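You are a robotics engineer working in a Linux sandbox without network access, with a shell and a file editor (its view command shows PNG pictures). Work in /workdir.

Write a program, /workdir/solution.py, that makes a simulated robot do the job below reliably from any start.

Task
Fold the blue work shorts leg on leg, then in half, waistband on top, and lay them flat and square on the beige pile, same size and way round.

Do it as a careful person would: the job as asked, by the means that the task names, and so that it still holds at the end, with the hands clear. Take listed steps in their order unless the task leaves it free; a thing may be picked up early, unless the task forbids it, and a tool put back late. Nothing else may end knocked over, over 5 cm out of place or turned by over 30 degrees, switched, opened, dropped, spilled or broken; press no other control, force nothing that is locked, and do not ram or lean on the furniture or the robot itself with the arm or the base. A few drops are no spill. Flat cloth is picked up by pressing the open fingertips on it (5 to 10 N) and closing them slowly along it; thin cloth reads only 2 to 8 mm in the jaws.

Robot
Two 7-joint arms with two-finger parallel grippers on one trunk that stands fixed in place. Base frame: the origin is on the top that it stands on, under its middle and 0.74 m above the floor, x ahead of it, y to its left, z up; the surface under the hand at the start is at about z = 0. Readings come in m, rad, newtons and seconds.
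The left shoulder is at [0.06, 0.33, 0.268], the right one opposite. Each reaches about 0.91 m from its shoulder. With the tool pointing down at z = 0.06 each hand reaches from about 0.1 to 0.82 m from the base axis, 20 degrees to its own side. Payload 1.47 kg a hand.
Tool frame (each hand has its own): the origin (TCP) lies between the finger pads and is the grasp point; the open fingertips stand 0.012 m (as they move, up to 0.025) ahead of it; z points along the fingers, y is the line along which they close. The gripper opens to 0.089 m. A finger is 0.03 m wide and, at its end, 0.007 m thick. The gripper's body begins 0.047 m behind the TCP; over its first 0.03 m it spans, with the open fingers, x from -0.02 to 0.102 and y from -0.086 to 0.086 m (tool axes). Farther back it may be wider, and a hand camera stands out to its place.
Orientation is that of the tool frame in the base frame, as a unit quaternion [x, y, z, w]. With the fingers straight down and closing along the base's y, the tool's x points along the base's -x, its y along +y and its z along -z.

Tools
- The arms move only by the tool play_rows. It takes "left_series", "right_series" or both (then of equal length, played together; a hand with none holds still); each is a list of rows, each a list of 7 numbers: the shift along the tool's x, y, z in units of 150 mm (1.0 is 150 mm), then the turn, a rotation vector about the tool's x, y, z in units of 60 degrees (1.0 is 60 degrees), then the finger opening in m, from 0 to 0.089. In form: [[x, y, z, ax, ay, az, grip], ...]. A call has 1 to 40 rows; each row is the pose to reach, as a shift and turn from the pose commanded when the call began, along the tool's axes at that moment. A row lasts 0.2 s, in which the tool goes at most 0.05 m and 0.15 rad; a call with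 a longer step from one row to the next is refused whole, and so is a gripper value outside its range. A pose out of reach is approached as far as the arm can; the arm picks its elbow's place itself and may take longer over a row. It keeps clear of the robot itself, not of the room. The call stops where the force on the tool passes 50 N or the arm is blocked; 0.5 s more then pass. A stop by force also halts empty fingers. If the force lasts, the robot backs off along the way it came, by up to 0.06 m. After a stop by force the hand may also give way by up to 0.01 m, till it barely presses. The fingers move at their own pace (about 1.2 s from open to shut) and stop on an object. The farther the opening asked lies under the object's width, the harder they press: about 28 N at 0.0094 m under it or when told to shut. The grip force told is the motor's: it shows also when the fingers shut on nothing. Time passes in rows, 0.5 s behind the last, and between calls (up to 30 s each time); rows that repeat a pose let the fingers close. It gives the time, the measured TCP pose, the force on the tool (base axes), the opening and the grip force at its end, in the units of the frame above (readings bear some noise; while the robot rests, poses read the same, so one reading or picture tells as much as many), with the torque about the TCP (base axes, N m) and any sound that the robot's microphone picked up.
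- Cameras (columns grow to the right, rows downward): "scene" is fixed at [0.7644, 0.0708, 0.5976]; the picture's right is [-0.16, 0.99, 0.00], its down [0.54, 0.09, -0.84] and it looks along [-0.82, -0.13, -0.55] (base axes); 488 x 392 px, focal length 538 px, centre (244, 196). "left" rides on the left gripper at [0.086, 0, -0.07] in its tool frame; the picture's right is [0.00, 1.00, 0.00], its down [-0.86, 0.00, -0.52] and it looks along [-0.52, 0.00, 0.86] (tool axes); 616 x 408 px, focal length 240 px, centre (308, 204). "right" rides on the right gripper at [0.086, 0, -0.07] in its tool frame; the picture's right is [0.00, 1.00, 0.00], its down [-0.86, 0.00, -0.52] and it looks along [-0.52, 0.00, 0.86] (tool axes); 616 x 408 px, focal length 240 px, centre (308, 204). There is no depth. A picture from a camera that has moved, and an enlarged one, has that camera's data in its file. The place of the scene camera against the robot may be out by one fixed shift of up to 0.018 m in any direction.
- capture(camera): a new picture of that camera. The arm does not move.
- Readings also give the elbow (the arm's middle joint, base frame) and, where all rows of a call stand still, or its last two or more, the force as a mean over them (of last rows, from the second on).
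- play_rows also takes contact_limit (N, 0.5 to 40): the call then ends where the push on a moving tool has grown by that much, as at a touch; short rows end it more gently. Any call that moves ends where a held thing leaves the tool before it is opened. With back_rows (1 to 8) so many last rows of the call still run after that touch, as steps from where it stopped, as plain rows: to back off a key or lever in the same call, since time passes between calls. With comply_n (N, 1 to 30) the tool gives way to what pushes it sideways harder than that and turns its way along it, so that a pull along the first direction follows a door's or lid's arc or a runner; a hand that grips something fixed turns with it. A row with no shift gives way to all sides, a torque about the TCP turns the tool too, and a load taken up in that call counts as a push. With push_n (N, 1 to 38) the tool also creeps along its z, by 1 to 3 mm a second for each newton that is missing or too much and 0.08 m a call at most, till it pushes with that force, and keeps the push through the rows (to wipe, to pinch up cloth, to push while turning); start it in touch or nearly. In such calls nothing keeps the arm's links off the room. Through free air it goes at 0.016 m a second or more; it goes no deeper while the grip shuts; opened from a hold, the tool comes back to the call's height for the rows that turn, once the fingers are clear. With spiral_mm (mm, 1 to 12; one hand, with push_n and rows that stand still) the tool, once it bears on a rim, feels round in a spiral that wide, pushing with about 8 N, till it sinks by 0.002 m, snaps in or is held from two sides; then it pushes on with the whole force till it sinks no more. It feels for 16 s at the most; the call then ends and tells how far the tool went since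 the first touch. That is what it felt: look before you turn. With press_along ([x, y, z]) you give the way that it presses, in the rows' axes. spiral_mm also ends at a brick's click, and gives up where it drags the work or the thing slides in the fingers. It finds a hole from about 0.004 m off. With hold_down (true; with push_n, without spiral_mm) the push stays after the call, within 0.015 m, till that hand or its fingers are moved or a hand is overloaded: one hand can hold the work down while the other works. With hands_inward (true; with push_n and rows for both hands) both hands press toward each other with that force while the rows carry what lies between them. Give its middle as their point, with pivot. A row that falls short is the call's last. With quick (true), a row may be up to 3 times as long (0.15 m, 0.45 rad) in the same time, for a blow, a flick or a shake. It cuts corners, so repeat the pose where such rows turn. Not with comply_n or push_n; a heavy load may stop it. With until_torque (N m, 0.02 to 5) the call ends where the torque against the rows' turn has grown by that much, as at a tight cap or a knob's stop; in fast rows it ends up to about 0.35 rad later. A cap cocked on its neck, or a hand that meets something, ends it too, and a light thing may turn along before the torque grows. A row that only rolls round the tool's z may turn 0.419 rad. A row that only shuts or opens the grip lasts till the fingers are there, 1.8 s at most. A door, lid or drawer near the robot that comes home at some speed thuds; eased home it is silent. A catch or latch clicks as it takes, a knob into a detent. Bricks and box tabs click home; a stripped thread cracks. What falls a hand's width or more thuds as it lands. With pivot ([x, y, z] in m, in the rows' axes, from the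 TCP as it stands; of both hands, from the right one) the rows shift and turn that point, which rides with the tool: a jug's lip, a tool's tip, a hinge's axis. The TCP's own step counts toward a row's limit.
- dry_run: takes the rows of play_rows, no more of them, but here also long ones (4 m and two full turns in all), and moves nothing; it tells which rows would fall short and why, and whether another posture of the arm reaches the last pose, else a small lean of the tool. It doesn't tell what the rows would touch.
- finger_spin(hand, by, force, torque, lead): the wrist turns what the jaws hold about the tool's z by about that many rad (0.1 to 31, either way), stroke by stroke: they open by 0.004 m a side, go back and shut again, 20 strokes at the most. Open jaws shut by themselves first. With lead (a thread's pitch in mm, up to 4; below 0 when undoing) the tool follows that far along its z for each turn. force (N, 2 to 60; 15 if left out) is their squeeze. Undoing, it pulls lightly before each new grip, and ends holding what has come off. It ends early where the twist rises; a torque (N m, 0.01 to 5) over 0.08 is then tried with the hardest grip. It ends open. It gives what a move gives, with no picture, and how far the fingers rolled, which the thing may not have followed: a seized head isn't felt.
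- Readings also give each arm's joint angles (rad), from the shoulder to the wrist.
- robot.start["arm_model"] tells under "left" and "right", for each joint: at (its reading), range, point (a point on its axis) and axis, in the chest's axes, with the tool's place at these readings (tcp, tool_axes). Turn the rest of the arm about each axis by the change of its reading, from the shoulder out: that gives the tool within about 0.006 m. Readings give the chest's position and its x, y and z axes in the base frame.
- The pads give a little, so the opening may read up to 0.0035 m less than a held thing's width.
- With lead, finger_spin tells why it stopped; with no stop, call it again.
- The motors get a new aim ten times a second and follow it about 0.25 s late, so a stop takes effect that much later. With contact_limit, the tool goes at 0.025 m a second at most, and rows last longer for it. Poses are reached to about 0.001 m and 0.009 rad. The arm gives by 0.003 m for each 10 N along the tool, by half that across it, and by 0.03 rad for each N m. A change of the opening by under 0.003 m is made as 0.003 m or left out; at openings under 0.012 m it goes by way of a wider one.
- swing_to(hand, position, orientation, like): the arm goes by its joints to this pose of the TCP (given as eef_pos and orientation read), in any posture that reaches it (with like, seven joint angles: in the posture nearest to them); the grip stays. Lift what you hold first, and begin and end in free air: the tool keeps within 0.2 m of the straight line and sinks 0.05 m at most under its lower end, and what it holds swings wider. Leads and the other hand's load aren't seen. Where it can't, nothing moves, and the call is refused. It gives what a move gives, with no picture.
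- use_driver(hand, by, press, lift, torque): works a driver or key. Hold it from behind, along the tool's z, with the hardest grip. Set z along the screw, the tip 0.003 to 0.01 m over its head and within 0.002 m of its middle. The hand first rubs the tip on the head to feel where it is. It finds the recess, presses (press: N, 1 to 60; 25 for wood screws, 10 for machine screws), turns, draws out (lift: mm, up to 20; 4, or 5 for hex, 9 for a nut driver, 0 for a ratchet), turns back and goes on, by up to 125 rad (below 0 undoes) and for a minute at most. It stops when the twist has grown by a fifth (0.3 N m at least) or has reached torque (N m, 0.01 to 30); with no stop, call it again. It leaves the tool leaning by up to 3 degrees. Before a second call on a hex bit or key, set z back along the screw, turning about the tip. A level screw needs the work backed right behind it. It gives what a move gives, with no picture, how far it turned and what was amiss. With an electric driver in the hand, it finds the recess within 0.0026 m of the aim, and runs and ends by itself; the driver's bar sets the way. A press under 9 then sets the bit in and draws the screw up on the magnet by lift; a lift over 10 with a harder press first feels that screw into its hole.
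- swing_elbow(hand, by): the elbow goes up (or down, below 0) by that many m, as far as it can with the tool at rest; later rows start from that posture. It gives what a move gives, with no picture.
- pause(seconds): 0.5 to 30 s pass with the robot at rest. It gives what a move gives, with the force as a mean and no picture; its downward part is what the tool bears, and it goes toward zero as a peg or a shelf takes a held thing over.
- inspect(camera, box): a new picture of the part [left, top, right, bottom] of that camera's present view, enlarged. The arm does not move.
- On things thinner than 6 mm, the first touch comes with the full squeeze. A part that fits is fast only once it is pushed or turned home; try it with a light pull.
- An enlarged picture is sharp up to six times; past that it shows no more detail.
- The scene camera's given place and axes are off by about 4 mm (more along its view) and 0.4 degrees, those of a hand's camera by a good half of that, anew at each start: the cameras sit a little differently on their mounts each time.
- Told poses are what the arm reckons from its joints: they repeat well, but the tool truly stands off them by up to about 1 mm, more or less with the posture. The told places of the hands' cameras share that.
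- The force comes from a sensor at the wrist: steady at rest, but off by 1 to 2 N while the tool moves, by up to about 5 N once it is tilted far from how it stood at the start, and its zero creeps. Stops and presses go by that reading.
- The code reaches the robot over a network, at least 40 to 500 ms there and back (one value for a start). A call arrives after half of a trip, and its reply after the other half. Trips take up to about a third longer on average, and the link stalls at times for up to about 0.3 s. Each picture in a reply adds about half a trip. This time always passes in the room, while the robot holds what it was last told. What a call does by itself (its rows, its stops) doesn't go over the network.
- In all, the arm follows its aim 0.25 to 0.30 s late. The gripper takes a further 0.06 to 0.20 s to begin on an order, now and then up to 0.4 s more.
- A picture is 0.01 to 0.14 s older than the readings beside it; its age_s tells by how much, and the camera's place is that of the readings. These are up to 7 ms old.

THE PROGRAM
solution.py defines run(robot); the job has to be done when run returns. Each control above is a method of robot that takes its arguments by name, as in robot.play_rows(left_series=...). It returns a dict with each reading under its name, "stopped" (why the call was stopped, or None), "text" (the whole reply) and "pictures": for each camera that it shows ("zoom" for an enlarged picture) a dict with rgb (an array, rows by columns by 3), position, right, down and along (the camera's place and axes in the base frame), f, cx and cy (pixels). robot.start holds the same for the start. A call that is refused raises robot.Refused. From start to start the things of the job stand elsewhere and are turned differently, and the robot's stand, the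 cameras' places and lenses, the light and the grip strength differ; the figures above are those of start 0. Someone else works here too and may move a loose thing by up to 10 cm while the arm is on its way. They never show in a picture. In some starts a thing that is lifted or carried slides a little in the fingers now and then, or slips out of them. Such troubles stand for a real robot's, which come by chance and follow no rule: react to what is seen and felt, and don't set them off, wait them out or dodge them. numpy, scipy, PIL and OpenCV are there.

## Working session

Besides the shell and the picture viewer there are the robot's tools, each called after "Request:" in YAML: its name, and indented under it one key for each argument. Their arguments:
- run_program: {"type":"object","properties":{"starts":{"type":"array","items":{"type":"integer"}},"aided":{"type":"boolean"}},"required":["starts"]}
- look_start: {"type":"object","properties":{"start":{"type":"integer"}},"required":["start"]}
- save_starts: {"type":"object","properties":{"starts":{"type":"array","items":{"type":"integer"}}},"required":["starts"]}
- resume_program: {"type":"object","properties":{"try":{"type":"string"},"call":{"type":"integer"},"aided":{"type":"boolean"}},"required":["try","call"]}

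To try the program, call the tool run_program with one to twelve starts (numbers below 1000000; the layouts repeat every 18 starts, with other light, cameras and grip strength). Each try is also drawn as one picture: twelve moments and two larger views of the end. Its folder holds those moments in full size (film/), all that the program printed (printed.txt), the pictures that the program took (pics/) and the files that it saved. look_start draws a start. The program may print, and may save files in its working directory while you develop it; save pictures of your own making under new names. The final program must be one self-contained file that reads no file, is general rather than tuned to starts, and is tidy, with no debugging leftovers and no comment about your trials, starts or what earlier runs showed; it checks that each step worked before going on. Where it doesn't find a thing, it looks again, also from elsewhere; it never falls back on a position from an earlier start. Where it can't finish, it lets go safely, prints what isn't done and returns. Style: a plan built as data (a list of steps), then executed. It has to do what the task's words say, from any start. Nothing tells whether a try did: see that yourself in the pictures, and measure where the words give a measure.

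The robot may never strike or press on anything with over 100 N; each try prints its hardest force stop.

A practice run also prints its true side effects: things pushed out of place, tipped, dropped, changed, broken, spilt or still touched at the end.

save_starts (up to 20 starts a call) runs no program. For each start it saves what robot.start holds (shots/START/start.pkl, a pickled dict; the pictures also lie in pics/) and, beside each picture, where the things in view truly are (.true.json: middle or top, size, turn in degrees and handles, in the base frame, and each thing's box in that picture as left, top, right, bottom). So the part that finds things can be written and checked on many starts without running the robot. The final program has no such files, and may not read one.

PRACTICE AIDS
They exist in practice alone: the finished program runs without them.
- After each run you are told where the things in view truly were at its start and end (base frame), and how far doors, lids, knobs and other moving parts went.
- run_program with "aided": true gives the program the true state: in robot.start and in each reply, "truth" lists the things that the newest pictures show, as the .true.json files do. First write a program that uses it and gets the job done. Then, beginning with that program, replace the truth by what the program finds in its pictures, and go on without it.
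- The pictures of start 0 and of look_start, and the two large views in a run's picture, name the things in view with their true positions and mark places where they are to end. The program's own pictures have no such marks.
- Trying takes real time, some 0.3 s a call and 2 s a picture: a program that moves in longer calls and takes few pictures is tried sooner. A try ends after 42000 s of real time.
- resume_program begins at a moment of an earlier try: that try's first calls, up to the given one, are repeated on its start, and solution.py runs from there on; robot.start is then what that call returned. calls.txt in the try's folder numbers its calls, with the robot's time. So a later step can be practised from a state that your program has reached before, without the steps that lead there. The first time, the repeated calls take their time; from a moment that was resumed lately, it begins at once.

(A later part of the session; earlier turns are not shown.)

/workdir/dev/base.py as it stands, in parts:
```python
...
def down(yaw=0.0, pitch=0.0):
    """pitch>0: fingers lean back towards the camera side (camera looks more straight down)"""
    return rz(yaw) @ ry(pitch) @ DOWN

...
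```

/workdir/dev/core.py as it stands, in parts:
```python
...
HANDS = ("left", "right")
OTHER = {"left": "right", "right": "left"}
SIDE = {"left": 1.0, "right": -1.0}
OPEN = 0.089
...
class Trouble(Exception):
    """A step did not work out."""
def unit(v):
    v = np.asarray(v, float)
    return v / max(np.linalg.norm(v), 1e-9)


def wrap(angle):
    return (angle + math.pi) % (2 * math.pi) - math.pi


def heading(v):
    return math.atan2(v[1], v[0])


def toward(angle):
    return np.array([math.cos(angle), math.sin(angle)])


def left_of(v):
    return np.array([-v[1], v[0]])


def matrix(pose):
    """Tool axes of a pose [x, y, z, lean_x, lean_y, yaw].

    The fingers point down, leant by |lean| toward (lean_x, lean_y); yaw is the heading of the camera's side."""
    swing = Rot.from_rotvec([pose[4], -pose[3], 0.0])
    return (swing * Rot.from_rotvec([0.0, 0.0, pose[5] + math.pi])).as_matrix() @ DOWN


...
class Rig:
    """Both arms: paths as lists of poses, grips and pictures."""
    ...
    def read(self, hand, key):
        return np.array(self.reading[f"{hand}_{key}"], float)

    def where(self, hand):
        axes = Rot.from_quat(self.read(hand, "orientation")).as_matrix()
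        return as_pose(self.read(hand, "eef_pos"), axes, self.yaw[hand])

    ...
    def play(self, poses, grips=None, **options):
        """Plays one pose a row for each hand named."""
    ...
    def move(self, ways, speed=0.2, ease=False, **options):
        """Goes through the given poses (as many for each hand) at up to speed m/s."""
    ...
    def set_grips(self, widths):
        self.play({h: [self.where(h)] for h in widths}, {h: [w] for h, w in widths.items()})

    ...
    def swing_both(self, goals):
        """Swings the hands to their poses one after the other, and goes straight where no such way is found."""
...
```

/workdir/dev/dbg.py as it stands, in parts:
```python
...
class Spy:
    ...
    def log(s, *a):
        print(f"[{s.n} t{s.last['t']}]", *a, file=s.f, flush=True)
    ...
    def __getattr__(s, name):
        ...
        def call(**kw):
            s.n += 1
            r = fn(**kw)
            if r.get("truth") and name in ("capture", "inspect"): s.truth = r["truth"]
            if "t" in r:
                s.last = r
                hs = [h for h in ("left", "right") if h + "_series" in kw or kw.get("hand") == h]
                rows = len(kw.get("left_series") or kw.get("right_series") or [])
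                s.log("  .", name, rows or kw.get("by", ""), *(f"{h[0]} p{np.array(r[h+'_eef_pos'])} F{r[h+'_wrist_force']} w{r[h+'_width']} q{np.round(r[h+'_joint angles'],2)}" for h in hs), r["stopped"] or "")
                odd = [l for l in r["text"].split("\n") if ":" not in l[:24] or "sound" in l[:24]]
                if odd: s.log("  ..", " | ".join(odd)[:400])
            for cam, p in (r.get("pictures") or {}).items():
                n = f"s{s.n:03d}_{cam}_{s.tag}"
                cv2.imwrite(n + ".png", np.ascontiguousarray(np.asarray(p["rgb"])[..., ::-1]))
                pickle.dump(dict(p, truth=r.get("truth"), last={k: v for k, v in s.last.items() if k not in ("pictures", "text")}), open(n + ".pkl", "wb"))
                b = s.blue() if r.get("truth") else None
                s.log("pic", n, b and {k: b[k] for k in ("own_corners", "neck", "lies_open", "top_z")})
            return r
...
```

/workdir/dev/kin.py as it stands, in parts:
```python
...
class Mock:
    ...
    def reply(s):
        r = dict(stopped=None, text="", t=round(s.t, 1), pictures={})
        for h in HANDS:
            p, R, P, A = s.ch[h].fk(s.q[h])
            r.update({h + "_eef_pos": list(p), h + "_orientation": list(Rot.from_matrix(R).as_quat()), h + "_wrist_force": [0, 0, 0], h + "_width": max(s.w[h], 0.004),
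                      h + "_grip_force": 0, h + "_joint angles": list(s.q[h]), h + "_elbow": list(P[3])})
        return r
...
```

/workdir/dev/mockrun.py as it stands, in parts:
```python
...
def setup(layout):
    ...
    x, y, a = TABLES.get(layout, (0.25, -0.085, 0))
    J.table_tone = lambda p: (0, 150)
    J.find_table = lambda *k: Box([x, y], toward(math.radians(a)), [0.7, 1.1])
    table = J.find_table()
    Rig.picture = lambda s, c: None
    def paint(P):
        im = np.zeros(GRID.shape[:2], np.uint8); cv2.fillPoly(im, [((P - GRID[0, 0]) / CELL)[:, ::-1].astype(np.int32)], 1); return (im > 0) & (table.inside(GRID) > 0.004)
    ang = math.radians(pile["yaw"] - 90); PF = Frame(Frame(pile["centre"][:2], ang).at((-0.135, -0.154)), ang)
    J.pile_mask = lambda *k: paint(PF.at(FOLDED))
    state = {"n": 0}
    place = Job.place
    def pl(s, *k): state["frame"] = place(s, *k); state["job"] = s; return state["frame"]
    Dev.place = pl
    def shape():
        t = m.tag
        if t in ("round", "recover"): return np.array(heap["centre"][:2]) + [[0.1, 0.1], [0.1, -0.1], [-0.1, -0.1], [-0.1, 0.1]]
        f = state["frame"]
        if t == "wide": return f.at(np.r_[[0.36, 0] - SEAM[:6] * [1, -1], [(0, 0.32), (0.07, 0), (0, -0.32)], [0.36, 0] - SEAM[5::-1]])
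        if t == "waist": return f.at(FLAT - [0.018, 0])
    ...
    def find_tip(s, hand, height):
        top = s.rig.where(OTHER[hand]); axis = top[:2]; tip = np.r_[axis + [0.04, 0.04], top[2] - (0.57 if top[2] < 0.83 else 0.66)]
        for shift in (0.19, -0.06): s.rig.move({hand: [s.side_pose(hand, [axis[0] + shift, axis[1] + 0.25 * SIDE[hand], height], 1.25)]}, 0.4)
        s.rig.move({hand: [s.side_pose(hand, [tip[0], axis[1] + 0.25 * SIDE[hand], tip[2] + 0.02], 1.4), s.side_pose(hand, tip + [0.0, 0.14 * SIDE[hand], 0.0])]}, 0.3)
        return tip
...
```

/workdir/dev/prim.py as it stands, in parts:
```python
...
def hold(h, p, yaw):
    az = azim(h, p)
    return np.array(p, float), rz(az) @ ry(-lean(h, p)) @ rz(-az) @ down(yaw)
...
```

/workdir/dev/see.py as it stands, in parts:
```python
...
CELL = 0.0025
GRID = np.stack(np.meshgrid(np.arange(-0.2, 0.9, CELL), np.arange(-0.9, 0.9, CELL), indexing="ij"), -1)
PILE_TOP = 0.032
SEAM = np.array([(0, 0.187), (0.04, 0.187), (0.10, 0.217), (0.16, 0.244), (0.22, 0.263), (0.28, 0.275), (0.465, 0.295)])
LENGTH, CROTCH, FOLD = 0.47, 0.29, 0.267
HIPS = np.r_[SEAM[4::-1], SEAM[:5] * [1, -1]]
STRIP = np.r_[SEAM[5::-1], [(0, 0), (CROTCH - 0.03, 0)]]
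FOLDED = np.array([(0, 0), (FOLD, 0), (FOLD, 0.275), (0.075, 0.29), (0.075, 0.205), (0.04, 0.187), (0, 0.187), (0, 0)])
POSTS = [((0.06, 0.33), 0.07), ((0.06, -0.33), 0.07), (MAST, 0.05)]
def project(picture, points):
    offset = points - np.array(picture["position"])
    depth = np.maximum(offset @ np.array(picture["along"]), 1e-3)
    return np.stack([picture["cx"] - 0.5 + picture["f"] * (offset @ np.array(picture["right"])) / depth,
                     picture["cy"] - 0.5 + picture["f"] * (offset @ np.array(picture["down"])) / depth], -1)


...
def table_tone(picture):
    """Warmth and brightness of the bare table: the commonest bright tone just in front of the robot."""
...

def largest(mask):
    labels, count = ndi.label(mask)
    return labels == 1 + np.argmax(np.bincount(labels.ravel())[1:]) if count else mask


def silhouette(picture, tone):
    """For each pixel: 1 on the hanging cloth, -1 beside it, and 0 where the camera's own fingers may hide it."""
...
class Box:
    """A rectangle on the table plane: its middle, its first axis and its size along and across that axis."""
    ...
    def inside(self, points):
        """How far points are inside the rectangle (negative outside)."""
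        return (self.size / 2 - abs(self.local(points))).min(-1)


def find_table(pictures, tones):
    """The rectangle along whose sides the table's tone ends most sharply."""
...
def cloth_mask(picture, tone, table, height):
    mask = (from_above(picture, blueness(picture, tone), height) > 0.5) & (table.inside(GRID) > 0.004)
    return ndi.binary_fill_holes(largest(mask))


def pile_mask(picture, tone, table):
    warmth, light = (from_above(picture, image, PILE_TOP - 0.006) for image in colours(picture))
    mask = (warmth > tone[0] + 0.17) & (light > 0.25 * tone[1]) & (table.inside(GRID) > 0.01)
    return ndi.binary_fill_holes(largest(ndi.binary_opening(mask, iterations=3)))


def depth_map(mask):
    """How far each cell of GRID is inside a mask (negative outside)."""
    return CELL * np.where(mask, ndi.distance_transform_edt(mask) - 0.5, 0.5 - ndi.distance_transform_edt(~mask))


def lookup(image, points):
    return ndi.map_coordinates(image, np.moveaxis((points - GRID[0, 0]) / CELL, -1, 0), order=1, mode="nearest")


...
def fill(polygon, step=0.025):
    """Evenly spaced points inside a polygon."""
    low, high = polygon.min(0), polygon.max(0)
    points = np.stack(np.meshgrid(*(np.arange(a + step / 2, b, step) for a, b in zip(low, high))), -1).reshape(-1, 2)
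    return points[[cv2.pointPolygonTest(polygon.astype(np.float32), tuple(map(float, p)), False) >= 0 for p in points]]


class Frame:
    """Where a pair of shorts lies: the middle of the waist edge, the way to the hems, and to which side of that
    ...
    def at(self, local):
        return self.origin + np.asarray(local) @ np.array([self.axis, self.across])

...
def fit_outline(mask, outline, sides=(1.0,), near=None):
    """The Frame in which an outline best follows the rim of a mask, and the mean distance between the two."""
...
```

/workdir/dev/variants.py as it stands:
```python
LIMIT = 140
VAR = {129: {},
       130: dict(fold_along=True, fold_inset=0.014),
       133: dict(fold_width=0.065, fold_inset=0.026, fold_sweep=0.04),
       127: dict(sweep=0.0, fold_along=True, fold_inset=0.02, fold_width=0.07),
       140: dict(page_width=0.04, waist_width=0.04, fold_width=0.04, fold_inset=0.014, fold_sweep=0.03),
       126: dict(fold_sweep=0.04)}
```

```bash
cd /workdir; cat > dev/job.py <<'E'
from see import *

TIPS = 0.025
CAMERA = np.array([0.086, 0.0, -0.07])
HANG = 0.86
WAIST = SEAM[0, 1]
FLAT = np.r_[SEAM, [(LENGTH, 0.045), (CROTCH, 0.0), (LENGTH, -0.045)], SEAM[::-1] * [1, -1]]
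MOST_TROUBLES, MOST_SECONDS = 14, 1300


def handed(origin, angle):
    """A Frame whose second coordinate counts toward the left hand's side."""
    return Frame(origin, angle, 1.0 if math.cos(angle) > 0 else -1.0)


def inward(mask, tip):
    """The way from a corner into the cloth."""
    points = GRID[mask]
    near = points[np.linalg.norm(points - tip, axis=1) < 0.06]
    return unit((near if len(near) else points).mean(0) - tip)


class Job:
    def __init__(self, robot):
        self.rig = Rig(robot)
        self.arm = self.rig.arm
        self.held = set()
        self.pile = self.loose_corner = None
        self.picks = 0

    def note(self, *a):
        pass

    # ------------------------------------------------------------ looking
    def view_pose(self, xy, height, pitch=0.28):
        """The pose that puts a hand's camera over a place, looking nearly straight down."""
        pose = np.r_[xy, height, pitch, 0.0, 0.0]
        pose[:3] -= matrix(pose) @ CAMERA
        return pose

    def pile_box(self):
        return Box(self.pile.at((FOLD / 2, 0.147)), self.pile.axis, (FOLD, 0.295))

    def pile_view(self):
        return self.view_pose(self.pile_box().middle + [0.06, -0.03 * SIDE[self.near]], 0.47, 0.22)

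    def find_pile(self):
        rig = self.rig
        for x, y, height in ((0.43, 0.16, 0.57), (0.35, 0.21, 0.6), (0.52, 0.2, 0.5)):
            order = sorted(HANDS, key=lambda h: SIDE[h] * rig.where(h)[1])
            rig.swing_both({h: self.view_pose([x, y * SIDE[h]], height, 0.3) for h in order})
            self.pictures = {h: rig.picture(h) for h in HANDS}
            self.tone = {h: table_tone(p) for h, p in self.pictures.items()}
            self.table = find_table(self.pictures, self.tone)
            fits = [fit_outline(pile_mask(p, self.tone[h], self.table), FOLDED, (1.0, -1.0)) for h, p in self.pictures.items()]
            pile, misfit = min(fits, key=lambda fit: fit[1])
            if misfit < 0.012:
                return pile
        raise Trouble("the beige pile is not in view")

    def look_round(self):
        """Finds the table, the pile, the free part of the table and the shorts."""
        self.pile = self.find_pile()
        middle = self.pile_box().middle
        self.near = "left" if middle[1] > 0 else "right"
        self.free = OTHER[self.near]
        k = int(np.argmax(self.table.size))
        along = [self.table.axis, left_of(self.table.axis)][k]
        along = along * np.sign(along @ (middle - self.table.middle))
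        limit = along @ self.table.middle + self.table.size[k] / 2 - 0.08
        self.rig.fence = {h: (along, limit) for h in HANDS if limit - along @ self.arm[h].shoulder[:2] < 0.2}
        points = GRID[::8, ::8].reshape(-1, 2)
        points = points[(points[:, 0] > 0.3) & (abs(points[:, 1]) < 0.31)]
        room = np.minimum(self.table.inside(points), -self.pile_box().inside(points))
        self.spot = points[room > room.max() - 0.02].mean(0) + [0.04, 0.0]
        self.mask = cloth_mask(self.pictures[self.free], self.tone[self.free], self.table, 0.03)
        self.note("round", self.table.middle, self.table.size, self.pile.origin, self.pile.angle, self.pile.side, self.spot, self.rig.fence)
        self.rig.swing_both({self.near: self.pile_view()})

    def survey(self, about):
        """Lifts the empty hands and looks down on the shorts with one and on the pile with the other."""
        rig, near, free = self.rig, self.near, self.free
        above = [np.clip(about[0] + 0.02, 0.35, 0.5), np.clip(about[1], -0.3, 0.3)]
        goals = {near: self.pile_view(), free: self.view_pose(above, 0.68)}
        goals[free][1] -= SIDE[near] * max(0.3 - SIDE[near] * (goals[near][1] - goals[free][1]), 0)
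        low = {h: [np.r_[p[:2], 0.14, p[3:]]] for h in HANDS if (p := rig.where(h))[2] < 0.13}
        if low:
            rig.move(low, 0.22)
        rig.swing_both(goals)
        self.pictures = {h: rig.picture(h) for h in (free, near)}
        self.beige = pile_mask(self.pictures[near], self.tone[near], self.table)
        pile, misfit = fit_outline(self.beige, FOLDED, (self.pile.side,))
        if misfit < 0.006:
            self.pile = pile
        ground = np.interp(self.pile_box().inside(GRID), [-0.06, 0.0], [0.0, PILE_TOP])
        self.mask = cloth_mask(self.pictures[free], self.tone[free], self.table, ground + 0.008)
        self.note("survey", area(self.mask), self.pile.origin, self.pile.angle, misfit)

    def find_shorts(self):
        for shift in ((0.0, 0.0), (0.15, 0.2), (0.15, -0.2)):
            self.survey(self.spot + shift)
            if area(self.mask) > 0.01:
                return
        raise Trouble("the blue shorts are not in view")

    def find_hips(self):
        hips, misfit = fit_outline(self.mask, HIPS)
        self.note("hips", misfit, hips and (hips.origin, hips.angle))
        if misfit > 0.012 or abs(hips.axis[0]) < 0.4:
            raise Trouble("the waistband does not lie flat")
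        return handed(hips.origin, hips.angle)

    def waist_corner(self, frame, side):
        """Where the waistband ends on that side of a Frame, in the Frame's coordinates."""
        local = frame.local(GRID[self.mask])
        local = local[np.linalg.norm(local - (0.0, side * WAIST), axis=1) < 0.035]
        if not len(local):
            raise Trouble("an end of the waistband is tucked in")
        corner = local[np.argmax(local @ [-1.0, side])]
        self.note("corner", corner)
        return corner

    # ------------------------------------------------------------ grasping
    def reach(self, hand, point):
        return np.linalg.norm(np.asarray(point)[..., :2] - self.arm[hand].shoulder[:2], axis=-1)

    def span(self):
        return np.linalg.norm(self.rig.where("left")[:3] - self.rig.where("right")[:3])

    def closing(self, hand, point, way):
        """The point, and the easier of the two yaws at which the fingers close along that way there."""
        bearing = self.arm[hand].bearing(point)
        return point, bearing + wrap(2 * (heading(way) + math.pi / 2 - bearing)) / 2

    def floor(self, point):
        return PILE_TOP if self.pile_box().inside(point) > -0.03 else 0.0

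    def pinch(self, spots, width=0.04, above=0.008, force=6, least=0.001):
        """Presses open fingertips on the cloth and closes them along it, again if they catch less than least.

        spots: hand -> (point, yaw)."""
        rig, ways = self.rig, {}
        for hand, (point, yaw) in spots.items():
            rig.grip[hand] = width
            ways[hand] = [self.arm[hand].pose([*point, z + self.floor(point)], yaw) for z in (0.1, TIPS + above)]
        rig.move({h: w[:1] for h, w in ways.items()}, 0.45)
        for attempt in range(3):
            rig.move({h: w[1:] for h, w in ways.items()}, 0.15)
            widths = {h: rig.grip[h] * np.array([1, 1, 0.67, 0.33, 0]) for h in ways}
            rig.play({h: [rig.where(h)] * 5 for h in ways}, widths, push_n=force + attempt)
            self.note("pinch", {h: (rig.read(h, "eef_pos"), rig.read(h, "wrist_force"), 1000 * rig.read(h, "width")) for h in spots})
            self.held |= set(ways)
            ways = {h: w for h, w in ways.items() if rig.read(h, "width") < least}
            if not ways:
                return
            self.release(ways, min(width + 0.015 * (attempt + 1), OPEN))
        self.release(spots)
        raise Trouble("the pinch did not catch the cloth")

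    def check_hold(self):
        if any(self.rig.read(h, "width") < 0.001 for h in self.held):
            raise Trouble("the cloth slipped out")

    def release(self, hands, width=0.05, stroke=None):
        """Opens the fingers; a level stroke then flattens what stood up between them."""
        self.held -= set(hands)
        self.rig.set_grips({h: width for h in hands})
        if stroke is not None:
            self.rig.move({h: [self.rig.where(h) + np.r_[stroke, 0, 0, 0, 0]] for h in hands}, 0.1)

    def make_room(self, hand, point):
        """Takes the other hand aside if it is near a point that this one has to reach."""
        other = OTHER[hand]
        pose = self.rig.where(other)
        if SIDE[other] * (pose[1] - point[1]) < 0.24:
            y = np.clip(point[1] + 0.3 * SIDE[other], -0.55, 0.55)
            self.rig.move({other: [self.arm[other].pose([0.42, y, np.clip(pose[2], 0.2, 0.3)])]}, 0.4)

    # ------------------------------------------------------------ unfolding in the air
    def hang_pose(self, hand):
        shoulder = self.arm[hand].shoulder[:2]
        out = self.spot - shoulder
        return self.arm[hand].pose([*(shoulder + unit(out) * np.clip(np.linalg.norm(out), 0.36, 0.6)), HANG])

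    def side_pose(self, hand, point, lean=1.35):
        """Fingers nearly level and pointing at the other arm's side, with the camera under them."""
        return np.r_[point[:2], max(point[2], 0.17), 0.0, -SIDE[hand] * lean, SIDE[hand] * math.pi / 2]

    def pick_up(self):
        """Lifts the shorts by a corner known to be loose, or else by a broad outlying lobe, another one each time."""
        if area(self.mask) < 0.01:
            self.find_shorts()
        depth = depth_map(self.mask)
        if self.loose_corner is not None:
            points = GRID[depth > min(0.012, 0.6 * depth.max())]
            score = -np.linalg.norm(points - self.loose_corner, axis=1)
        else:
            points = GRID[depth > min(0.02 if self.picks else 0.036, 0.6 * depth.max())]
            out = points - GRID[self.mask].mean(0)
            score = np.linalg.norm(out, axis=1) + 0.3 * min(self.picks, 1) * out @ toward(2.4 * self.picks)
        self.loose_corner, self.picks = None, self.picks + 1
        score -= 5 * np.maximum(0.04 - self.table.inside(points), 0)
        score -= 5 * np.max([np.maximum(r + 0.07 - np.linalg.norm(points - c, axis=1), 0) for c, r in POSTS], axis=0)
        scores = {h: score - 5 * np.maximum(abs(self.reach(h, points) - 0.44) - 0.26, 0) - 0.15 * (h == self.near) for h in HANDS}
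        hand = max(HANDS, key=lambda h: scores[h].max())
        point = points[scores[hand].argmax()]
        self.make_room(hand, point)
        self.rig.swing_both({hand: self.arm[hand].pose([*point, 0.2])})
        self.pinch({hand: (point, self.arm[hand].bearing(point))}, 0.05, 0.015)
        self.hoist(hand)

    def hoist(self, hand):
        up, top = self.rig.where(hand), self.hang_pose(hand)
        up[2] = max(up[2], 0.22)
        self.make_room(hand, top)
        self.rig.move({hand: [up, self.arm[hand].pose([*top[:2], max(0.5, up[2])]), top]}, 0.3, ease=True)
        self.check_hold()

    def find_tip(self, hand, height):
        """The lowest point of the hanging cloth, carved out of side views of the free hand's camera."""
        rig, top = self.rig, self.rig.where(OTHER[hand])
        axis = top[:2] + 0.02 * top[3:5]
        voxels = np.stack(np.meshgrid(*(np.arange(c - 0.17, c + 0.17, 0.005) for c in axis),
                                      np.arange(0.08, top[2] - 0.25, 0.005), indexing="ij"), -1).astype(np.float32)
        seen, empty = np.zeros(voxels.shape[:3], int), np.zeros(voxels.shape[:3], bool)

        def carve():
            picture = rig.picture(hand)
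            state = np.pad(silhouette(picture, self.tone[hand]), 1)
            pixels = np.rint(project(picture, voxels)).astype(int) + 1
            state = state[np.clip(pixels[..., 1], 0, len(state) - 1), np.clip(pixels[..., 0], 0, state.shape[1] - 1)]
            seen[state > 0] += 1
            empty[state < 0] = True

        def lowest():
            solid = largest((seen >= 2) & ~empty)
            if solid.sum() < 100:
                return None
            bottom = np.flatnonzero(solid.any((0, 1)))[0]
            labels = ndi.label(solid[..., bottom:bottom + 6])[0]
            tip = labels == np.bincount(labels[..., 0][labels[..., 0] > 0]).argmax()
            return np.r_[voxels[..., bottom:bottom + 6, :][tip].mean(0)[:2], voxels[0, 0, bottom, 2]]

        rig.grip[hand] = OPEN
        for shift in (0.19, -0.06):
            rig.move({hand: [self.side_pose(hand, [axis[0] + shift, axis[1] + 0.25 * SIDE[hand], height], 1.25)]}, 0.4)
            carve()
        tip = lowest()
        self.note("tip1", tip)
        if tip is None:
            return None
        rig.move({hand: [self.side_pose(hand, [tip[0], axis[1] + 0.25 * SIDE[hand], tip[2] + 0.03]),
                         self.side_pose(hand, tip + [0.0, 0.14 * SIDE[hand], 0.02])]}, 0.3)
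        carve()
        return lowest()

    def take_lowest(self, hand, height):
        """Brings the jaws up round the lowest point of the hanging cloth and shuts them. Tells whether they hold."""
        rig, side = self.rig, SIDE[hand]
        tip = self.find_tip(hand, height)
        self.note("tip2", tip)
        if tip is None:
            return False
        way = ((0.08, -0.025), (-0.008, -0.025), (-0.008, 0.026))
        rig.move({hand: [self.side_pose(hand, tip + [0.0, y * side, z]) for y, z in way]}, 0.15)
        rig.set_grips({hand: 0.0})
        self.note("took", 1000 * rig.read(hand, "width"))
        if rig.read(hand, "width") > 0.001:
            self.held.add(hand)
            return True
        rig.grip[hand] = OPEN
        rig.move({hand: [self.side_pose(hand, tip + [0.0, 0.22 * side, 0.03])]}, 0.3)
        return False

    def hand_over(self, hand):
        """The hands change places round a wheel, which keeps the cloth from winding on the fingers or whipping:
        the one with the lowest corner goes up, and the other comes down and lets go."""
        other, low, top = OTHER[hand], self.rig.where(hand), self.hang_pose(hand)
        radius = min(self.span() / 2 - 0.035, 0.24)
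        hub, aside = top[:3] - [0.0, 0.0, radius], np.array([0.45, 0.89 * SIDE[hand], 0.0])
        rising, sinking = [], []
        for share in (0.25, 0.5, 0.75):
            spoke = radius * (aside * math.sin(math.pi * share) - [0.0, 0.0, math.cos(math.pi * share)])
            rising.append(np.r_[hub + spoke, low[3:] + share * (top[3:] - low[3:])])
            sinking.append(self.arm[other].pose(hub - spoke))
        end = self.side_pose(other, hub - [0.0, 0.15 * SIDE[hand], radius - 0.02], 0.9)
        sinking[-1][3:] = (sinking[-2][3:] + end[3:]) / 2
        self.rig.move({hand: [*rising, top], other: [*sinking, end]}, 0.27, ease=True)
        self.check_hold()
        self.release([other], OPEN)

    def hang_by_hems(self):
        """Takes the lowest corner again and again until the hands hold the two corners that are farthest apart."""
        if not self.held:
            self.pick_up()
        height, misses = 0.4, 0
        for _ in range(7):
            self.check_hold()
            holder, = self.held
            self.taker = OTHER[holder]
            if self.take_lowest(self.taker, height):
                self.note("span", self.span())
                if self.span() > 0.605:
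                    return
                self.hand_over(self.taker)
                height = 0.33
            else:
                misses += 1
                top = self.rig.where(holder)
                top[5] = self.arm[holder].bearing(top) + (1.1, -1.1, 0.0)[misses % 3 - 1]
                self.rig.move({holder: [top]}, 0.15, ease=True)
        self.release(set(self.held), OPEN)
        raise Trouble("the hem corners were not found")

    # ------------------------------------------------------------ laying out
    def place(self, about, half, body, spots):
        """Where to lay cloth held 2 * half wide so that it trails roughly along the heading about: on the table, off
        the pile and the robot, and with the spots (place on the cloth, hands, need for bare table) in reach."""
        best, pile = (-np.inf, None), self.pile_box()
        origins = GRID[::6, ::6].reshape(-1, 2)
        origins = origins[(origins[:, 0] > 0.1) & (origins[:, 0] < 0.66) & (abs(origins[:, 1]) < 0.4)]
        track = [((along, SIDE[h] * half), [h], 0.0) for h in HANDS for along in (0.0, 0.15)]
        for turn in np.radians(np.arange(-50, 51, 10)):
            turned = handed(np.zeros(2), about + turn)
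            cloth = origins[:, None] + turned.at(body)
            posts = np.min([np.linalg.norm(cloth - c, axis=-1) - r for c, r in POSTS], axis=0)
            score = (0.7 * (self.table.inside(cloth) > 0) - 3.0 * (pile.inside(cloth) > -0.01) - 8.0 * (posts < 0.02)).mean(1)
            for local, hands, weight in spots + track:
                point = origins + turned.at(local)
                on_pile = pile.inside(point)
                score -= weight * np.maximum(0.05 - self.table.inside(point), 0)
                score -= weight * np.maximum(0.06 - abs(on_pile), 0.04 * (on_pile > 0))
                for hand in hands:
                    out = self.reach(hand, point)
                    nearest = np.interp(SIDE[hand] * point[:, 1], [-0.12, 0.05], [0.21, 0.12])
                    faults = [0.18 - out, out - (0.68 if weight else 0.76), nearest - point[:, 0], 0.1 * (0.22 - out)]
                    score -= 10 * np.maximum(faults, 0).sum(0)
            for hand in HANDS:
                score -= 2 * np.maximum(self.reach(hand, origins + turned.at((0.38, SIDE[hand] * half))) - 0.7, 0)
            score -= 0.2 * abs(turn)
            if score.max() > best[0]:
                best = (score.max(), handed(origins[score.argmax()], about + turn))
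        self.note("place", best[0], best[1].origin, best[1].angle)
        return best[1]

    def pair(self, frame, along, half, height):
        """Poses for both hands on a level line across a handed Frame, each turned to that line as in self.turns."""
        return {h: self.arm[h].pose([*frame.at((along, SIDE[h] * half)), height], heading(frame.across) + self.turns[h])
                for h in HANDS}

    def keep_turns(self):
        line = heading(self.rig.where("left")[:2] - self.rig.where("right")[:2])
        self.turns = {h: self.rig.where(h)[5] - line for h in HANDS}

    def move_pairs(self, pairs, speed):
        self.rig.move({h: [p[h] for p in pairs] for h in HANDS}, speed, ease=True)
        self.check_hold()

    def tension(self, frame):
        return (self.rig.read("right", "wrist_force") - self.rig.read("left", "wrist_force"))[:2] @ frame.across / 2

    def stretch(self, frame, along, half, height, most):
        """Parts the hands until the cloth between them is taut; gives half their distance."""
        while half < most and self.tension(frame) < 2.5:
            half += 0.01
            self.rig.move({h: [p] for h, p in self.pair(frame, along, half, height).items()}, 0.1)
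            self.check_hold()
            self.note("stretch", half, self.tension(frame))
        return half - 0.002 * max(self.tension(frame) - 2.5, 0)

    def lay(self, frame, half, depth):
        """Draws the cloth that hangs depth deep between the hands onto the table, so that it trails along frame."""

        def in_reach(along):
            points = {h: frame.at((along, SIDE[h] * half)) for h in HANDS}
            return all(0.17 < self.reach(h, p) < 0.74 and p[0] > 0.15 for h, p in points.items())

        start = next(filter(in_reach, np.arange(depth + 0.08, 0.25, -0.01)), 0.25)
        end = max(self.floor(frame.at((along, side * half))) for along in (-0.03, 0.0, 0.05) for side in (-1, 1)) + TIPS + 0.012
        way = ((start - 0.04, min(start - 0.1, depth)), (0.12, end + 0.055), (0.0, end))
        self.move_pairs([self.pair(frame, start, half, depth + 0.05)], 0.25)
        self.move_pairs([self.pair(frame, along, half, height) for along, height in way], 0.2)

    def spread_by_hems(self):
        body = fill(np.array([(0, 0.32), (0.36, 0.17), (0.36, -0.17), (0, -0.32)]))
        spots = [((0.35, s * 0.17), [h], 8) for h, s in SIDE.items()] + [((0, s * 0.3), [], 1) for s in (-1, 1)]
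        frame = self.place(0.0, 0.32, body, spots)
        half = self.span() / 2 - 0.03
        self.turns = {h: 0.8 * SIDE[h] - math.pi / 2 for h in HANDS}
        goal = self.pair(frame, 0.24, half - 0.02, 0.46)
        via = {h: goal[h] + np.array([2, 2, 1, 2, 2, 2]) / 4 * (self.rig.where(h) - goal[h]) for h in HANDS}
        self.move_pairs([via, goal, self.pair(frame, 0.24, half, 0.46)], 0.3)
        half = self.stretch(frame, 0.24, half, 0.46, 0.37) - 0.003
        self.lay(frame, half, 0.38)
        self.release(HANDS)
        self.loose_corner = frame.at((0.0, SIDE[self.taker] * half))
        self.survey(frame.at((0.2, 0)))
        self.find_hips()
        self.loose_corner = None

    def lay_by_waist(self):
        rig, hips = self.rig, self.find_hips()
        points = {h: hips.at(self.waist_corner(hips, s) + (0.016, -0.016 * s)) for h, s in SIDE.items()}
        self.pinch({h: self.closing(h, p, hips.axis) for h, p in points.items()})
        self.keep_turns()
        seams = np.sign(self.pile.across[1])
        self.mover = mover = "right" if seams > 0 else "left"
        spots = [((0.02, -0.17), [mover], 8), ((0.02, 0.17), [mover], 4), ((0.25, -0.26), [mover], 4),
                 ((0.43, 0.26), [mover], 0), ((0.26, 0.0), [mover], 8), ((0.26, 0.27), [OTHER[mover]], 12)]
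        frame = self.place(0.0 if self.pile.axis[0] > 0 else math.pi, 0.17, fill(FLAT),
                           [((s, w * seams), hands, weight) for (s, w), hands, weight in spots])
        half, height = self.span() / 2 - 0.012, LENGTH + 0.07
        up, goal = {h: rig.where(h) + [0, 0, 0.08, 0, 0, 0] for h in HANDS}, self.pair(frame, 0.2, half, height)
        via = {h: self.arm[h].pose([*(goal[h][:2] + up[h][:2]) / 2, 0.65 * height], (goal[h][5] + up[h][5]) / 2) for h in HANDS}
        self.move_pairs([up, via, goal], 0.25)
        half = self.stretch(frame, 0.2, half, height, 0.22)
        self.note("hang")
        self.lay(frame, half, LENGTH)
        self.release(HANDS, stroke=-0.04 * frame.axis)
        self.survey(frame.at((0.15, 0)))
        hips = self.find_hips()
        body = hips.at(fill(FLAT))
        covered = lookup(depth_map(self.mask), body[self.table.inside(body) > 0.02]) > -0.015
        self.note("covered", covered.mean())
        if covered.mean() < 0.95:
            raise Trouble("the legs do not lie flat")
        self.shorts = Frame(hips.origin, hips.angle, self.pile.side)

    # ------------------------------------------------------------ folding
    def turn_over(self, tip, way, goal, goal_way):
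        """Pinches the corner at tip and takes it over in an arc to goal; the ways point from the corner into the cloth."""
        rig, hand = self.rig, self.mover
        self.make_room(hand, goal)
        self.pinch({hand: self.closing(hand, tip + 0.018 * way, way)})
        start, end = rig.where(hand), goal + 0.022 * goal_way
        turn = wrap(2 * (heading(goal_way) - heading(way))) / 2
        if abs(start[5] + turn - self.arm[hand].bearing(end)) > 2.2:
            turn -= math.copysign(math.pi, turn)
        radius = np.linalg.norm(end - start[:2]) / 2
        path = []
        for share in np.linspace(0, 1, 9)[1:]:
            point = start[:2] + (end - start[:2]) * (1 - math.cos(math.pi * share)) / 2
            height = TIPS + 0.018 + 0.85 * radius * math.sin(math.pi * share) + share * self.floor(end)
            path.append(self.arm[hand].pose([*point, height], start[5] + share * turn))
        rig.move({hand: path}, 0.15, ease=True)
        self.check_hold()
        self.release([hand], stroke=-0.04 * goal_way)
        self.survey(self.shorts.at((0.15, 0)))

    def fold_legs(self):
        """Turns one half over like a page: first its end of the waistband, then its hem."""
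        shorts = self.shorts
        tip, goal = (shorts.at((0.018, self.waist_corner(shorts, side)[1])) for side in (-1, 1))
        self.turn_over(tip, shorts.across, goal, -shorts.across)
        points = GRID[self.mask]
        tip = points[np.argmin(shorts.local(points) @ [0.15, 1.0])]
        self.note("hem", shorts.local(tip))
        self.turn_over(tip, inward(self.mask, tip), shorts.at(SEAM[-1]), -unit(shorts.axis + shorts.across))
        strip, misfit = fit_outline(self.mask, STRIP, (shorts.side,), shorts)
        self.note("strip", misfit, strip and (shorts.local(strip.origin), strip.angle - shorts.angle))
        if misfit > 0.008:
            raise Trouble("the legs do not lie on each other")
        self.shorts = strip

    def fold_onto_pile(self):
        """Lifts the shorts at the line of the fold, so that both halves hang together, and lays them on the pile."""
        shorts, pile, line = self.shorts, self.pile, FOLD - 0.005
        local = shorts.local(GRID[self.mask])
        edges = np.percentile(local[abs(local[:, 0] - line) < 0.015, 1], [0.5, 99.5])
        self.note("edges", edges)
        here = handed(shorts.at((line, edges.mean())), shorts.angle)
        there = handed(pile.at((0.0, edges.mean() - 0.002)), pile.angle)
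        half = np.ptp(edges) / 2 - 0.02

        def twist(hand):
            return max(abs(wrap(heading(SIDE[hand] * f.across) - self.arm[hand].bearing(f.at((along, SIDE[hand] * half)))))
                       for f, along in ((here, 0.0), (there, 0.0), (there, line)))

        # The cameras would meet between the hands, so the hand that can do it more easily turns its camera outward.
        spots = {h: self.closing(h, here.at((0.0, s * half)), here.axis) for h, s in SIDE.items()}
        turned = min(HANDS, key=twist)
        spots[turned] = spots[turned][0], heading(SIDE[turned] * here.across)
        self.pinch(spots, 0.07, 0.012, 8, least=0.0058)
        self.keep_turns()
        top = PILE_TOP + TIPS
        self.move_pairs([self.pair(here, 0.0, half, top + line + 0.04)], 0.15)
        self.note("hang", self.tension(here))
        self.move_pairs([self.pair(there, -0.025, half, top + line + 0.03)], 0.15)
        self.note("there", self.tension(there))
        way = ((0.02, line - 0.03), (FOLD - 0.055, 0.06), (FOLD - 0.015, 0.018))
        self.move_pairs([self.pair(there, along, half, top + height) for along, height in way], 0.12)
        self.release(HANDS)

    def check_result(self):
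        """Compares the outline of the folded shorts with the place and the outline of the pile."""
        self.survey(self.spot)
        mask = cloth_mask(self.pictures[self.near], self.tone[self.near], self.table, PILE_TOP + 0.012)
        misfit = fit_outline(mask, FOLDED, (self.pile.side,), self.pile)[1]
        self.note("fit", misfit, area(mask), area(self.beige))
        if misfit > 0.012 or area(self.beige) > 0.012:
            raise Trouble("the shorts do not lie folded on the pile")
        edges = np.percentile(self.pile.local(GRID[mask]), [0.2, 99.8], axis=0) - [(0.0, 0.0), (0.27, 0.3)]
        self.note("result", edges.T.ravel())
        if abs(edges).max() > 0.02:
            raise Trouble(f"an edge of the shorts is {100 * abs(edges).max():.1f} cm off the pile's")

    # ------------------------------------------------------------ after trouble
    def recover(self):
        """Gets from any state to one from which a step of the plan can begin, and gives that step."""
        if self.pile is None:
            return Job.look_round
        kept = {h for h in self.held if self.rig.read(h, "width") > 0.001}
        if len(kept) == 2:
            kept = {max(HANDS, key=lambda h: self.rig.where(h)[2] - 0.1 * (h == self.near))}
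        if len(kept) < 2:
            self.release(set(HANDS) - kept, OPEN)
        if kept:
            self.hoist(*kept)
            return Job.hang_by_hems
        self.find_shorts()
        with suppress(Trouble):
            hips = self.find_hips()
            for side in (-1, 1):
                self.waist_corner(hips, side)
            return Job.lay_by_waist
        return Job.hang_by_hems

    def let_go(self):
        """Lowers what is held over the free part of the table, opens the hands and lifts them."""
        with suppress(Trouble, self.rig.robot.Refused):
            if self.held:
                self.rig.move({h: [self.arm[h].pose([*self.spot + (0.0, 0.15 * SIDE[h]), 0.15])] for h in self.held}, 0.2)
        with suppress(Trouble, self.rig.robot.Refused):
            self.release(HANDS, OPEN)
            self.rig.move({h: [np.r_[(p := self.rig.where(h))[:2], max(p[2], 0.25), p[3:]]] for h in HANDS}, 0.2)


PLAN = [
    ("find the pile and the shorts", Job.look_round),
    ("unfold the shorts in the air", Job.hang_by_hems),
    ("spread them with the waistband flat", Job.spread_by_hems),
    ("lay them flat by the waistband", Job.lay_by_waist),
    ("fold leg on leg", Job.fold_legs),
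    ("fold them in half and lay them on the pile", Job.fold_onto_pile),
    ("check that they lie square on the pile", Job.check_result),
]


def run(robot):
    job, actions = Job(robot), [action for _, action in PLAN]
    step, troubles, troubled = 0, 0, False
    while step < len(PLAN):
        try:
            if troubled:
                job.note("==", "recover")
                step, troubled = actions.index(job.recover()), False
            print(f"{job.rig.reading['t']:.0f} s: {PLAN[step][0]}")
            job.note("==", actions[step].__name__)
            actions[step](job)
            step += 1
        except (Trouble, robot.Refused) as trouble:
            print(f"trouble: {trouble}")
            job.note("TROUBLE", trouble)
            troubles, troubled = troubles + 1, True
            if troubles > MOST_TROUBLES or job.rig.reading["t"] > MOST_SECONDS:
                job.let_go()
                print("Not done: " + "; ".join(name for name, _ in PLAN[step:]))
                return
    print("Done: the shorts lie folded on the pile.")
E
python3 - <<'E'
s=open('/workdir/dev/see.py').read()
s=s.replace('''def largest(mask):''','''def area(mask):
    return mask.sum() * CELL ** 2


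def largest(mask):''')
open('/workdir/dev/see.py','w').write(s)
E
cat > dev/exp.py <<'E'
import job as J
from job import *
from dbg import *
exec(open("/workdir/dev/variants.py").read())
TAGS = dict(look_round="round", hang_by_hems="hang", spread_by_hems="wide", lay_by_waist="waist", fold_legs="legs", fold_onto_pile="pile", check_result="pile", recover="recover")
def note(self, *a):
    spy = self.rig.robot
    if a[0] == "==": spy.tag = TAGS[a[1]]
    spy.log(*a)
    if a[0] == "hang": self.rig.picture("scene")
    if a[0] == "survey" and getattr(spy, "n", None):
        d = {k: v for k, v in self.__dict__.items() if k not in ("rig", "arm", "pictures")}
        d["rig"] = {k: v for k, v in self.rig.__dict__.items() if k != "robot"}
        pickle.dump(d, open(f"state{spy.n:03d}.pk", "wb"))
Job.note = note
def run(robot, dry=False):
    spy = robot if dry == "mock" else Spy(robot)
    J.MOST_SECONDS = LIMIT
    try: J.run(spy)
    except Exception: spy.log(traceback.format_exc()); print(traceback.format_exc())
    spy.log("end", spy.truth)
E
echo "LIMIT = 175" > dev/variants.py
sed -i 's/Dev\./Job./g; s/(0.57 if top\[2\] < 0.83 else 0.66)\]/(0.66 if state.setdefault("tips", []).append(1) or len(state["tips"]) > 1 else 0.55)]/; s/    place = Job.place/    place = Job.__dict__.get("place0") or Job.place; Job.place0 = place/; s/J.pile_mask = lambda \*k: paint(PF.at(FOLDED))/J.pile_mask = lambda *k: paint(PF.at(FOLDED)) \& (m.tag != "pile")/' dev/mockrun.py
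sed -i 's/max(s.w\[h\], 0.004)/max(s.w[h], 0.007)/' dev/kin.py
python3 dev/mockrun.py 3 0 14 2>&1 | grep -v " s: "
```

```text
LAYOUT 3
    round [ 0.25 -0.09] [0.7 1.1] [0.23 0.03] 0.14011886656291495 1.0 [ 0.34 -0.28] {'left': (array([-0.,  1.]), np.float64(0.385))}
    place 0.7000000000000002 [ 0.15 -0.27] 0.0
    place 0.5282825960906389 [ 0.22 -0.29] 0.0
Done: the shorts lie folded on the pile.
round      t  6.0 | l y 0.34 pole0.25 e0.000 v0.00 sw-0.58 -0.0 -0.8  0.4  2.2  0.2  1.4  0.3 | r y 0.36 pole0.09 e0.000 v0.00 sw 0.58 -0.2 -0.6  0.4  1.9  0.2  1.5  0.3
hang       t 58.6 | l y 0.33 pole0.15 e0.000 v0.45 sw-0.72 -0.9 -0.4  1.5  1.0  1.1  0.5 -0.5 | r y 0.58 pole0.16 e0.273 v1.19 sw 0.44 -1.4 -0.5  1.1  2.7  1.4  1.9  0.5
wide       t 78.6 | l y 0.28 pole0.13 e0.000 v0.22 sw-0.58 -0.0 -0.8  0.4  2.2  0.2  1.4  0.3 | r y 0.59 pole0.16 e0.000 v0.21 sw 0.00  0.3 -0.6  0.0  1.5 -0.1  1.9  0.3
waist      t108.0 | l y 0.30 pole0.11 e0.000 v0.42 sw-0.58 -0.0 -0.8  0.4  2.2  0.2  1.4  0.3 | r y 0.46 pole0.26 e0.000 v0.29 sw 0.00  0.2 -0.5  0.0  1.5 -0.1  1.9  0.2
legs       t147.4 | l y 0.31 pole0.25 e0.000 v0.15 sw-0.58 -0.0 -0.8  0.4  2.2  0.2  1.4  0.3 | r y 0.41 pole0.23 e0.000 v0.38 sw 0.00  0.3 -0.6  0.0  1.5 -0.1  1.9  0.2
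pile       t177.8 | l y 0.32 pole0.16 e0.000 v0.61 sw-0.58 -0.0 -0.8  0.4  2.2  0.2  1.4  0.3 | r y 0.43 pole0.19 e0.000 v0.41 sw 0.00  0.3 -0.6  0.0  1.5 -0.1  1.9  0.3
[('hang', -0.021), ('hang', -0.017), ('hang', 0.035), ('hang', 0.019), ('hang', 0.169), ('hang', 0.017), ('waist', -0.047), ('pile', -0.013), ('pile', -0.035)]
LAYOUT 0
    round [ 0.29 -0.17] [0.7 1.1] [ 0.45 -0.26] 3.1218636001920865 1.0 [0.36 0.06] {}
    place 0.5767955318438289 [0.24 0.1 ] 0.0
    place 0.42922388354555135 [0.61 0.12] 3.316125578789226
Done: the shorts lie folded on the pile.
round      t  6.0 | l y 0.43 pole0.25 e0.000 v0.00 sw-0.58 -0.2 -0.6  0.4  1.9  0.2  1.5  0.3 | r y 0.43 pole0.25 e0.000 v0.00 sw-0.00 -0.2 -1.0 -0.0  2.4  0.0  1.5 -0.2
hang       t 44.0 | l y 0.44 pole0.27 e0.000 v0.37 sw 0.06  0.6 -0.1 -0.6  2.6  1.4  1.3  0.7 | r y 0.42 pole0.24 e0.000 v0.23 sw 0.48 -0.2 -0.3  0.8  1.1  0.5  0.9 -0.2
wide       t 63.6 | l y 0.42 pole0.30 e0.000 v0.23 sw-0.00  0.7 -0.1  0.0  1.1 -0.2  1.9  0.6 | r y 0.37 pole0.24 e0.000 v0.23 sw-0.00 -0.2 -1.0 -0.0  2.4  0.0  1.5 -0.2
waist      t 91.0 | l y 0.42 pole0.30 e0.000 v0.37 sw 0.00  0.7 -0.0  0.0  1.0 -0.2  1.9  0.6 | r y 0.37 pole0.26 e0.000 v0.26 sw-0.00 -0.2 -1.0 -0.0  2.4  0.0  1.5 -0.2
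legs       t130.4 | l y 0.42 pole0.18 e0.000 v0.53 sw 0.00  0.6  0.0  0.0  0.9 -0.2  1.9  0.6 | r y 0.51 pole0.29 e0.000 v0.27 sw-0.00 -0.2 -1.0 -0.0  2.4  0.0  1.5 -0.2
pile       t157.4 | l y 0.38 pole0.16 e0.000 v0.50 sw-0.00  1.0 -0.2  0.0  1.2 -0.2  2.0  0.9 | r y 0.49 pole0.10 e0.001 v0.42 sw-0.00 -0.2 -1.0 -0.0  2.4  0.0  1.5 -0.2
[('pile', -0.105)]
LAYOUT 14
    round [0.27 0.12] [0.7 1.1] [0.3  0.34] -0.8778868698408075 1.0 [ 0.35 -0.02] {}
    place -0.2769171816173852 [0.15 0.19] 0.0
    place 0.30761529780390784 [0.24 0.06] -0.6981317007977318
Done: the shorts lie folded on the pile.
round      t  6.0 | l y 0.39 pole0.25 e0.000 v0.00 sw-0.00  0.1 -0.3  0.0  2.0 -0.0  1.3  0.1 | r y 0.43 pole0.25 e0.000 v0.00 sw 0.58 -0.2 -0.6  0.4  1.9  0.2  1.5  0.3
hang       t 44.6 | l y 0.43 pole0.25 e0.000 v0.23 sw-0.44  0.1 -0.3  0.5  1.1  0.4  1.0 -0.2 | r y 0.45 pole0.18 e0.008 v0.71 sw-0.07  1.4 -0.1 -1.0  2.5  1.8  1.1  0.6
wide       t 64.2 | l y 0.51 pole0.21 e0.000 v0.21 sw-0.00  0.1 -0.3  0.0  2.0 -0.0  1.3  0.1 | r y 0.45 pole0.20 e0.000 v0.26 sw-0.00  1.1  0.0  0.1  1.0 -0.3  2.0  1.0
waist      t 91.8 | l y 0.34 pole0.31 e0.000 v0.25 sw-0.00  0.1 -0.3  0.0  2.0 -0.0  1.3  0.1 | r y 0.44 pole0.12 e0.000 v0.44 sw 0.00  1.0 -0.1  0.0  1.1 -0.3  2.0  0.9
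legs       t134.0 | l y 0.47 pole0.32 e0.000 v0.09 sw-0.00  0.1 -0.3  0.0  2.0 -0.0  1.3  0.1 | r y 0.46 pole0.16 e0.003 v0.48 sw 0.00  1.1 -0.1  0.0  1.1 -0.3  2.0  1.0
pile       t159.8 | l y 0.51 pole0.33 e0.000 v0.23 sw-0.00  0.1 -0.3  0.0  2.0 -0.0  1.3  0.1 | r y 0.41 pole0.17 e0.000 v0.44 sw 0.00  1.1 -0.1  0.0  1.1 -0.3  2.0  1.0
[('legs', -0.015)]
```

```bash
cd /workdir; H=right T=hang S=3 python3 dev/mockrun.py 3 2>&1 | grep "^hang " | sed -n 1,70p
```

```text
hang       t 58.6 | l y 0.33 pole0.15 e0.000 v0.45 sw-0.72 -0.9 -0.4  1.5  1.0  1.1  0.5 -0.5 | r y 0.58 pole0.16 e0.273 v1.19 sw 0.44 -1.4 -0.5  1.1  2.7  1.4  1.9  0.5
hang   9.0 tcp[ 0.38 -0.16  0.46] el[-0.06 -0.3   0.54] wr[ 0.24 -0.19  0.68] y 0.30 sw 0.46 q[-0.1 -0.6  0.4  1.9  0.2  1.5  0.2] e0.000
hang   9.0 tcp[ 0.41 -0.16  0.38] el[-0.03 -0.32  0.55] wr[ 0.3  -0.2   0.61] y 0.34 sw 0.20 q[ 0.1 -0.5  0.3  2.1  0.1  1.3  0.2] e0.000
hang   9.0 tcp[ 0.42 -0.15  0.29] el[ 0.01 -0.34  0.56] wr[ 0.33 -0.2   0.53] y 0.36 sw 0.06 q[ 0.3 -0.3  0.1  2.2  0.1  1.2  0.1] e0.000
hang   9.0 tcp[ 0.4  -0.15  0.2 ] el[ 0.05 -0.34  0.57] wr[ 0.34 -0.18  0.45] y 0.36 sw-0.00 q[ 0.5 -0.2  0.   2.4  0.   1.  -0. ] e0.000
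hang  13.4 tcp[ 0.4  -0.15  0.07] el[ 0.11 -0.3   0.56] wr[ 0.34 -0.18  0.32] y 0.33 sw-0.00 q[ 0.5  0.   0.   2.5  0.   0.6 -0. ] e0.000
hang  14.8 tcp[ 0.4  -0.15  0.04] el[ 0.14 -0.29  0.55] wr[ 0.34 -0.18  0.29] y 0.31 sw-0.00 q[ 0.5  0.1  0.   2.5 -0.   0.5  0. ] e0.000
hang  15.4 tcp[ 0.4  -0.15  0.04] el[ 0.14 -0.29  0.55] wr[ 0.34 -0.18  0.29] y 0.31 sw-0.00 q[ 0.5  0.1  0.   2.5 -0.   0.5  0. ] e0.000
hang  16.8 tcp[ 0.4  -0.15  0.16] el[ 0.06 -0.33  0.57] wr[ 0.34 -0.18  0.4 ] y 0.35 sw-0.00 q[ 0.5 -0.2  0.   2.4  0.   0.9 -0. ] e0.000
hang  17.4 tcp[ 0.41 -0.19  0.33] el[ 0.01 -0.35  0.56] wr[ 0.34 -0.22  0.57] y 0.37 sw-0.02 q[ 0.4 -0.4 -0.   2.1 -0.   1.4  0. ] e0.000
hang  18.0 tcp[ 0.41 -0.26  0.49] el[ 0.04 -0.34  0.56] wr[ 0.34 -0.28  0.73] y 0.36 sw-0.06 q[ 0.4 -0.3 -0.1  1.5 -0.   1.9  0. ] e0.000
hang  18.6 tcp[ 0.41 -0.27  0.65] el[ 0.01 -0.35  0.56] wr[ 0.23 -0.3   0.83] y 0.37 sw-0.12 q[ 0.4 -0.4 -0.1  1.3 -0.1  1.7  0.1] e0.000
hang  19.2 tcp[ 0.41 -0.27  0.81] el[-0.   -0.36  0.56] wr[ 0.17 -0.32  0.86] y 0.37 sw-0.16 q[ 0.4 -0.4 -0.1  1.2 -0.1  1.3  0.1] e0.000
hang  34.8 tcp[ 0.4  -0.27  0.85] el[-0.01 -0.36  0.56] wr[ 0.15 -0.32  0.87] y 0.37 sw-0.17 q[ 0.3 -0.4 -0.1  1.1 -0.1  1.2  0.1] e0.000
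hang  35.4 tcp[ 0.29 -0.33  0.81] el[-0.06 -0.36  0.54] wr[ 0.04 -0.33  0.88] y 0.36 sw 2.98 q[ 0.2 -0.6  0.   1.1 -0.2  1.6  0.2] e0.000
hang  40.8 tcp[ 0.23 -0.38  0.75] el[ 0.11 -0.39  0.55] wr[ 0.01 -0.37  0.89] y 0.41 sw 1.28 q[ 2.4 -0.5  0.2  0.9 -2.3  2.9  0.5] e0.000
hang  41.4 tcp[ 0.24 -0.39  0.69] el[ 0.14 -0.4   0.55] wr[ 0.09 -0.43  0.89] y 0.43 sw 2.21 q[ 2.5 -0.5  0.3  0.8 -2.2  3.1  1. ] e0.056
hang  42.8 tcp[ 0.16 -0.37  0.65] el[ 0.17 -0.38  0.54] wr[ 0.26 -0.46  0.87] y 0.46 sw 1.90 q[ 3.1 -0.5  0.8  0.5 -0.6  3.1  3.1] e0.273
hang  46.2 tcp[ 0.24 -0.36  0.47] el[ 0.1  -0.15  0.5 ] wr[ 0.2  -0.41  0.72] y 0.43 sw 0.94 q[-1.7 -0.8  0.4  1.9  0.6  2.4 -0. ] e0.000
hang  46.8 tcp[ 0.29 -0.36  0.43] el[ 0.14 -0.19  0.52] wr[ 0.26 -0.49  0.66] y 0.49 sw 0.77 q[-1.9 -0.7  0.6  2.   0.8  2.5  0.4] e0.000
hang  48.2 tcp[ 0.31 -0.37  0.42] el[ 0.15 -0.21  0.52] wr[ 0.27 -0.52  0.63] y 0.52 sw 0.73 q[-2.  -0.7  0.7  2.   0.8  2.5  0.5] e0.000
hang  51.6 tcp[ 0.5  -0.47  0.33] el[ 0.13 -0.52  0.49] wr[ 0.43 -0.69  0.44] y 0.00 sw-0.53 q[-1.4  0.6  1.   1.6  0.6  1.8  1.1] e0.000
hang  53.0 tcp[ 0.31 -0.47  0.33] el[ 0.08 -0.4   0.56] wr[ 0.27 -0.68  0.47] y 0.45 sw-0.09 q[-2.   0.1  1.   2.   0.6  2.1  0.7] e0.000
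hang  54.4 tcp[ 0.32 -0.47  0.26] el[ 0.05 -0.47  0.53] wr[ 0.27 -0.69  0.37] y 0.45 sw-0.31 q[-1.9  0.4  1.   2.1  0.5  1.9  0.7] e0.000
hang  55.0 tcp[ 0.35 -0.37  0.21] el[ 0.07 -0.45  0.54] wr[ 0.31 -0.59  0.32] y 0.45 sw-0.28 q[-1.8  0.3  1.1  2.4  0.7  1.7  0.6] e0.000
hang  56.4 tcp[ 0.35 -0.28  0.18] el[ 0.09 -0.4   0.56] wr[ 0.31 -0.5   0.3 ] y 0.40 sw-0.13 q[-1.8  0.1  1.2  2.6  0.9  1.6  0.5] e0.000
hang  57.0 tcp[ 0.35 -0.2   0.17] el[ 0.12 -0.31  0.56] wr[ 0.32 -0.42  0.3 ] y 0.31 sw 0.13 q[-1.7 -0.1  1.4  2.7  1.2  1.6  0.4] e0.000
hang  57.6 tcp[ 0.35 -0.17  0.23] el[ 0.09 -0.21  0.54] wr[ 0.31 -0.39  0.34] y 0.21 sw 0.44 q[-1.4 -0.5  1.1  2.7  1.4  1.9  0.5] e0.000
```

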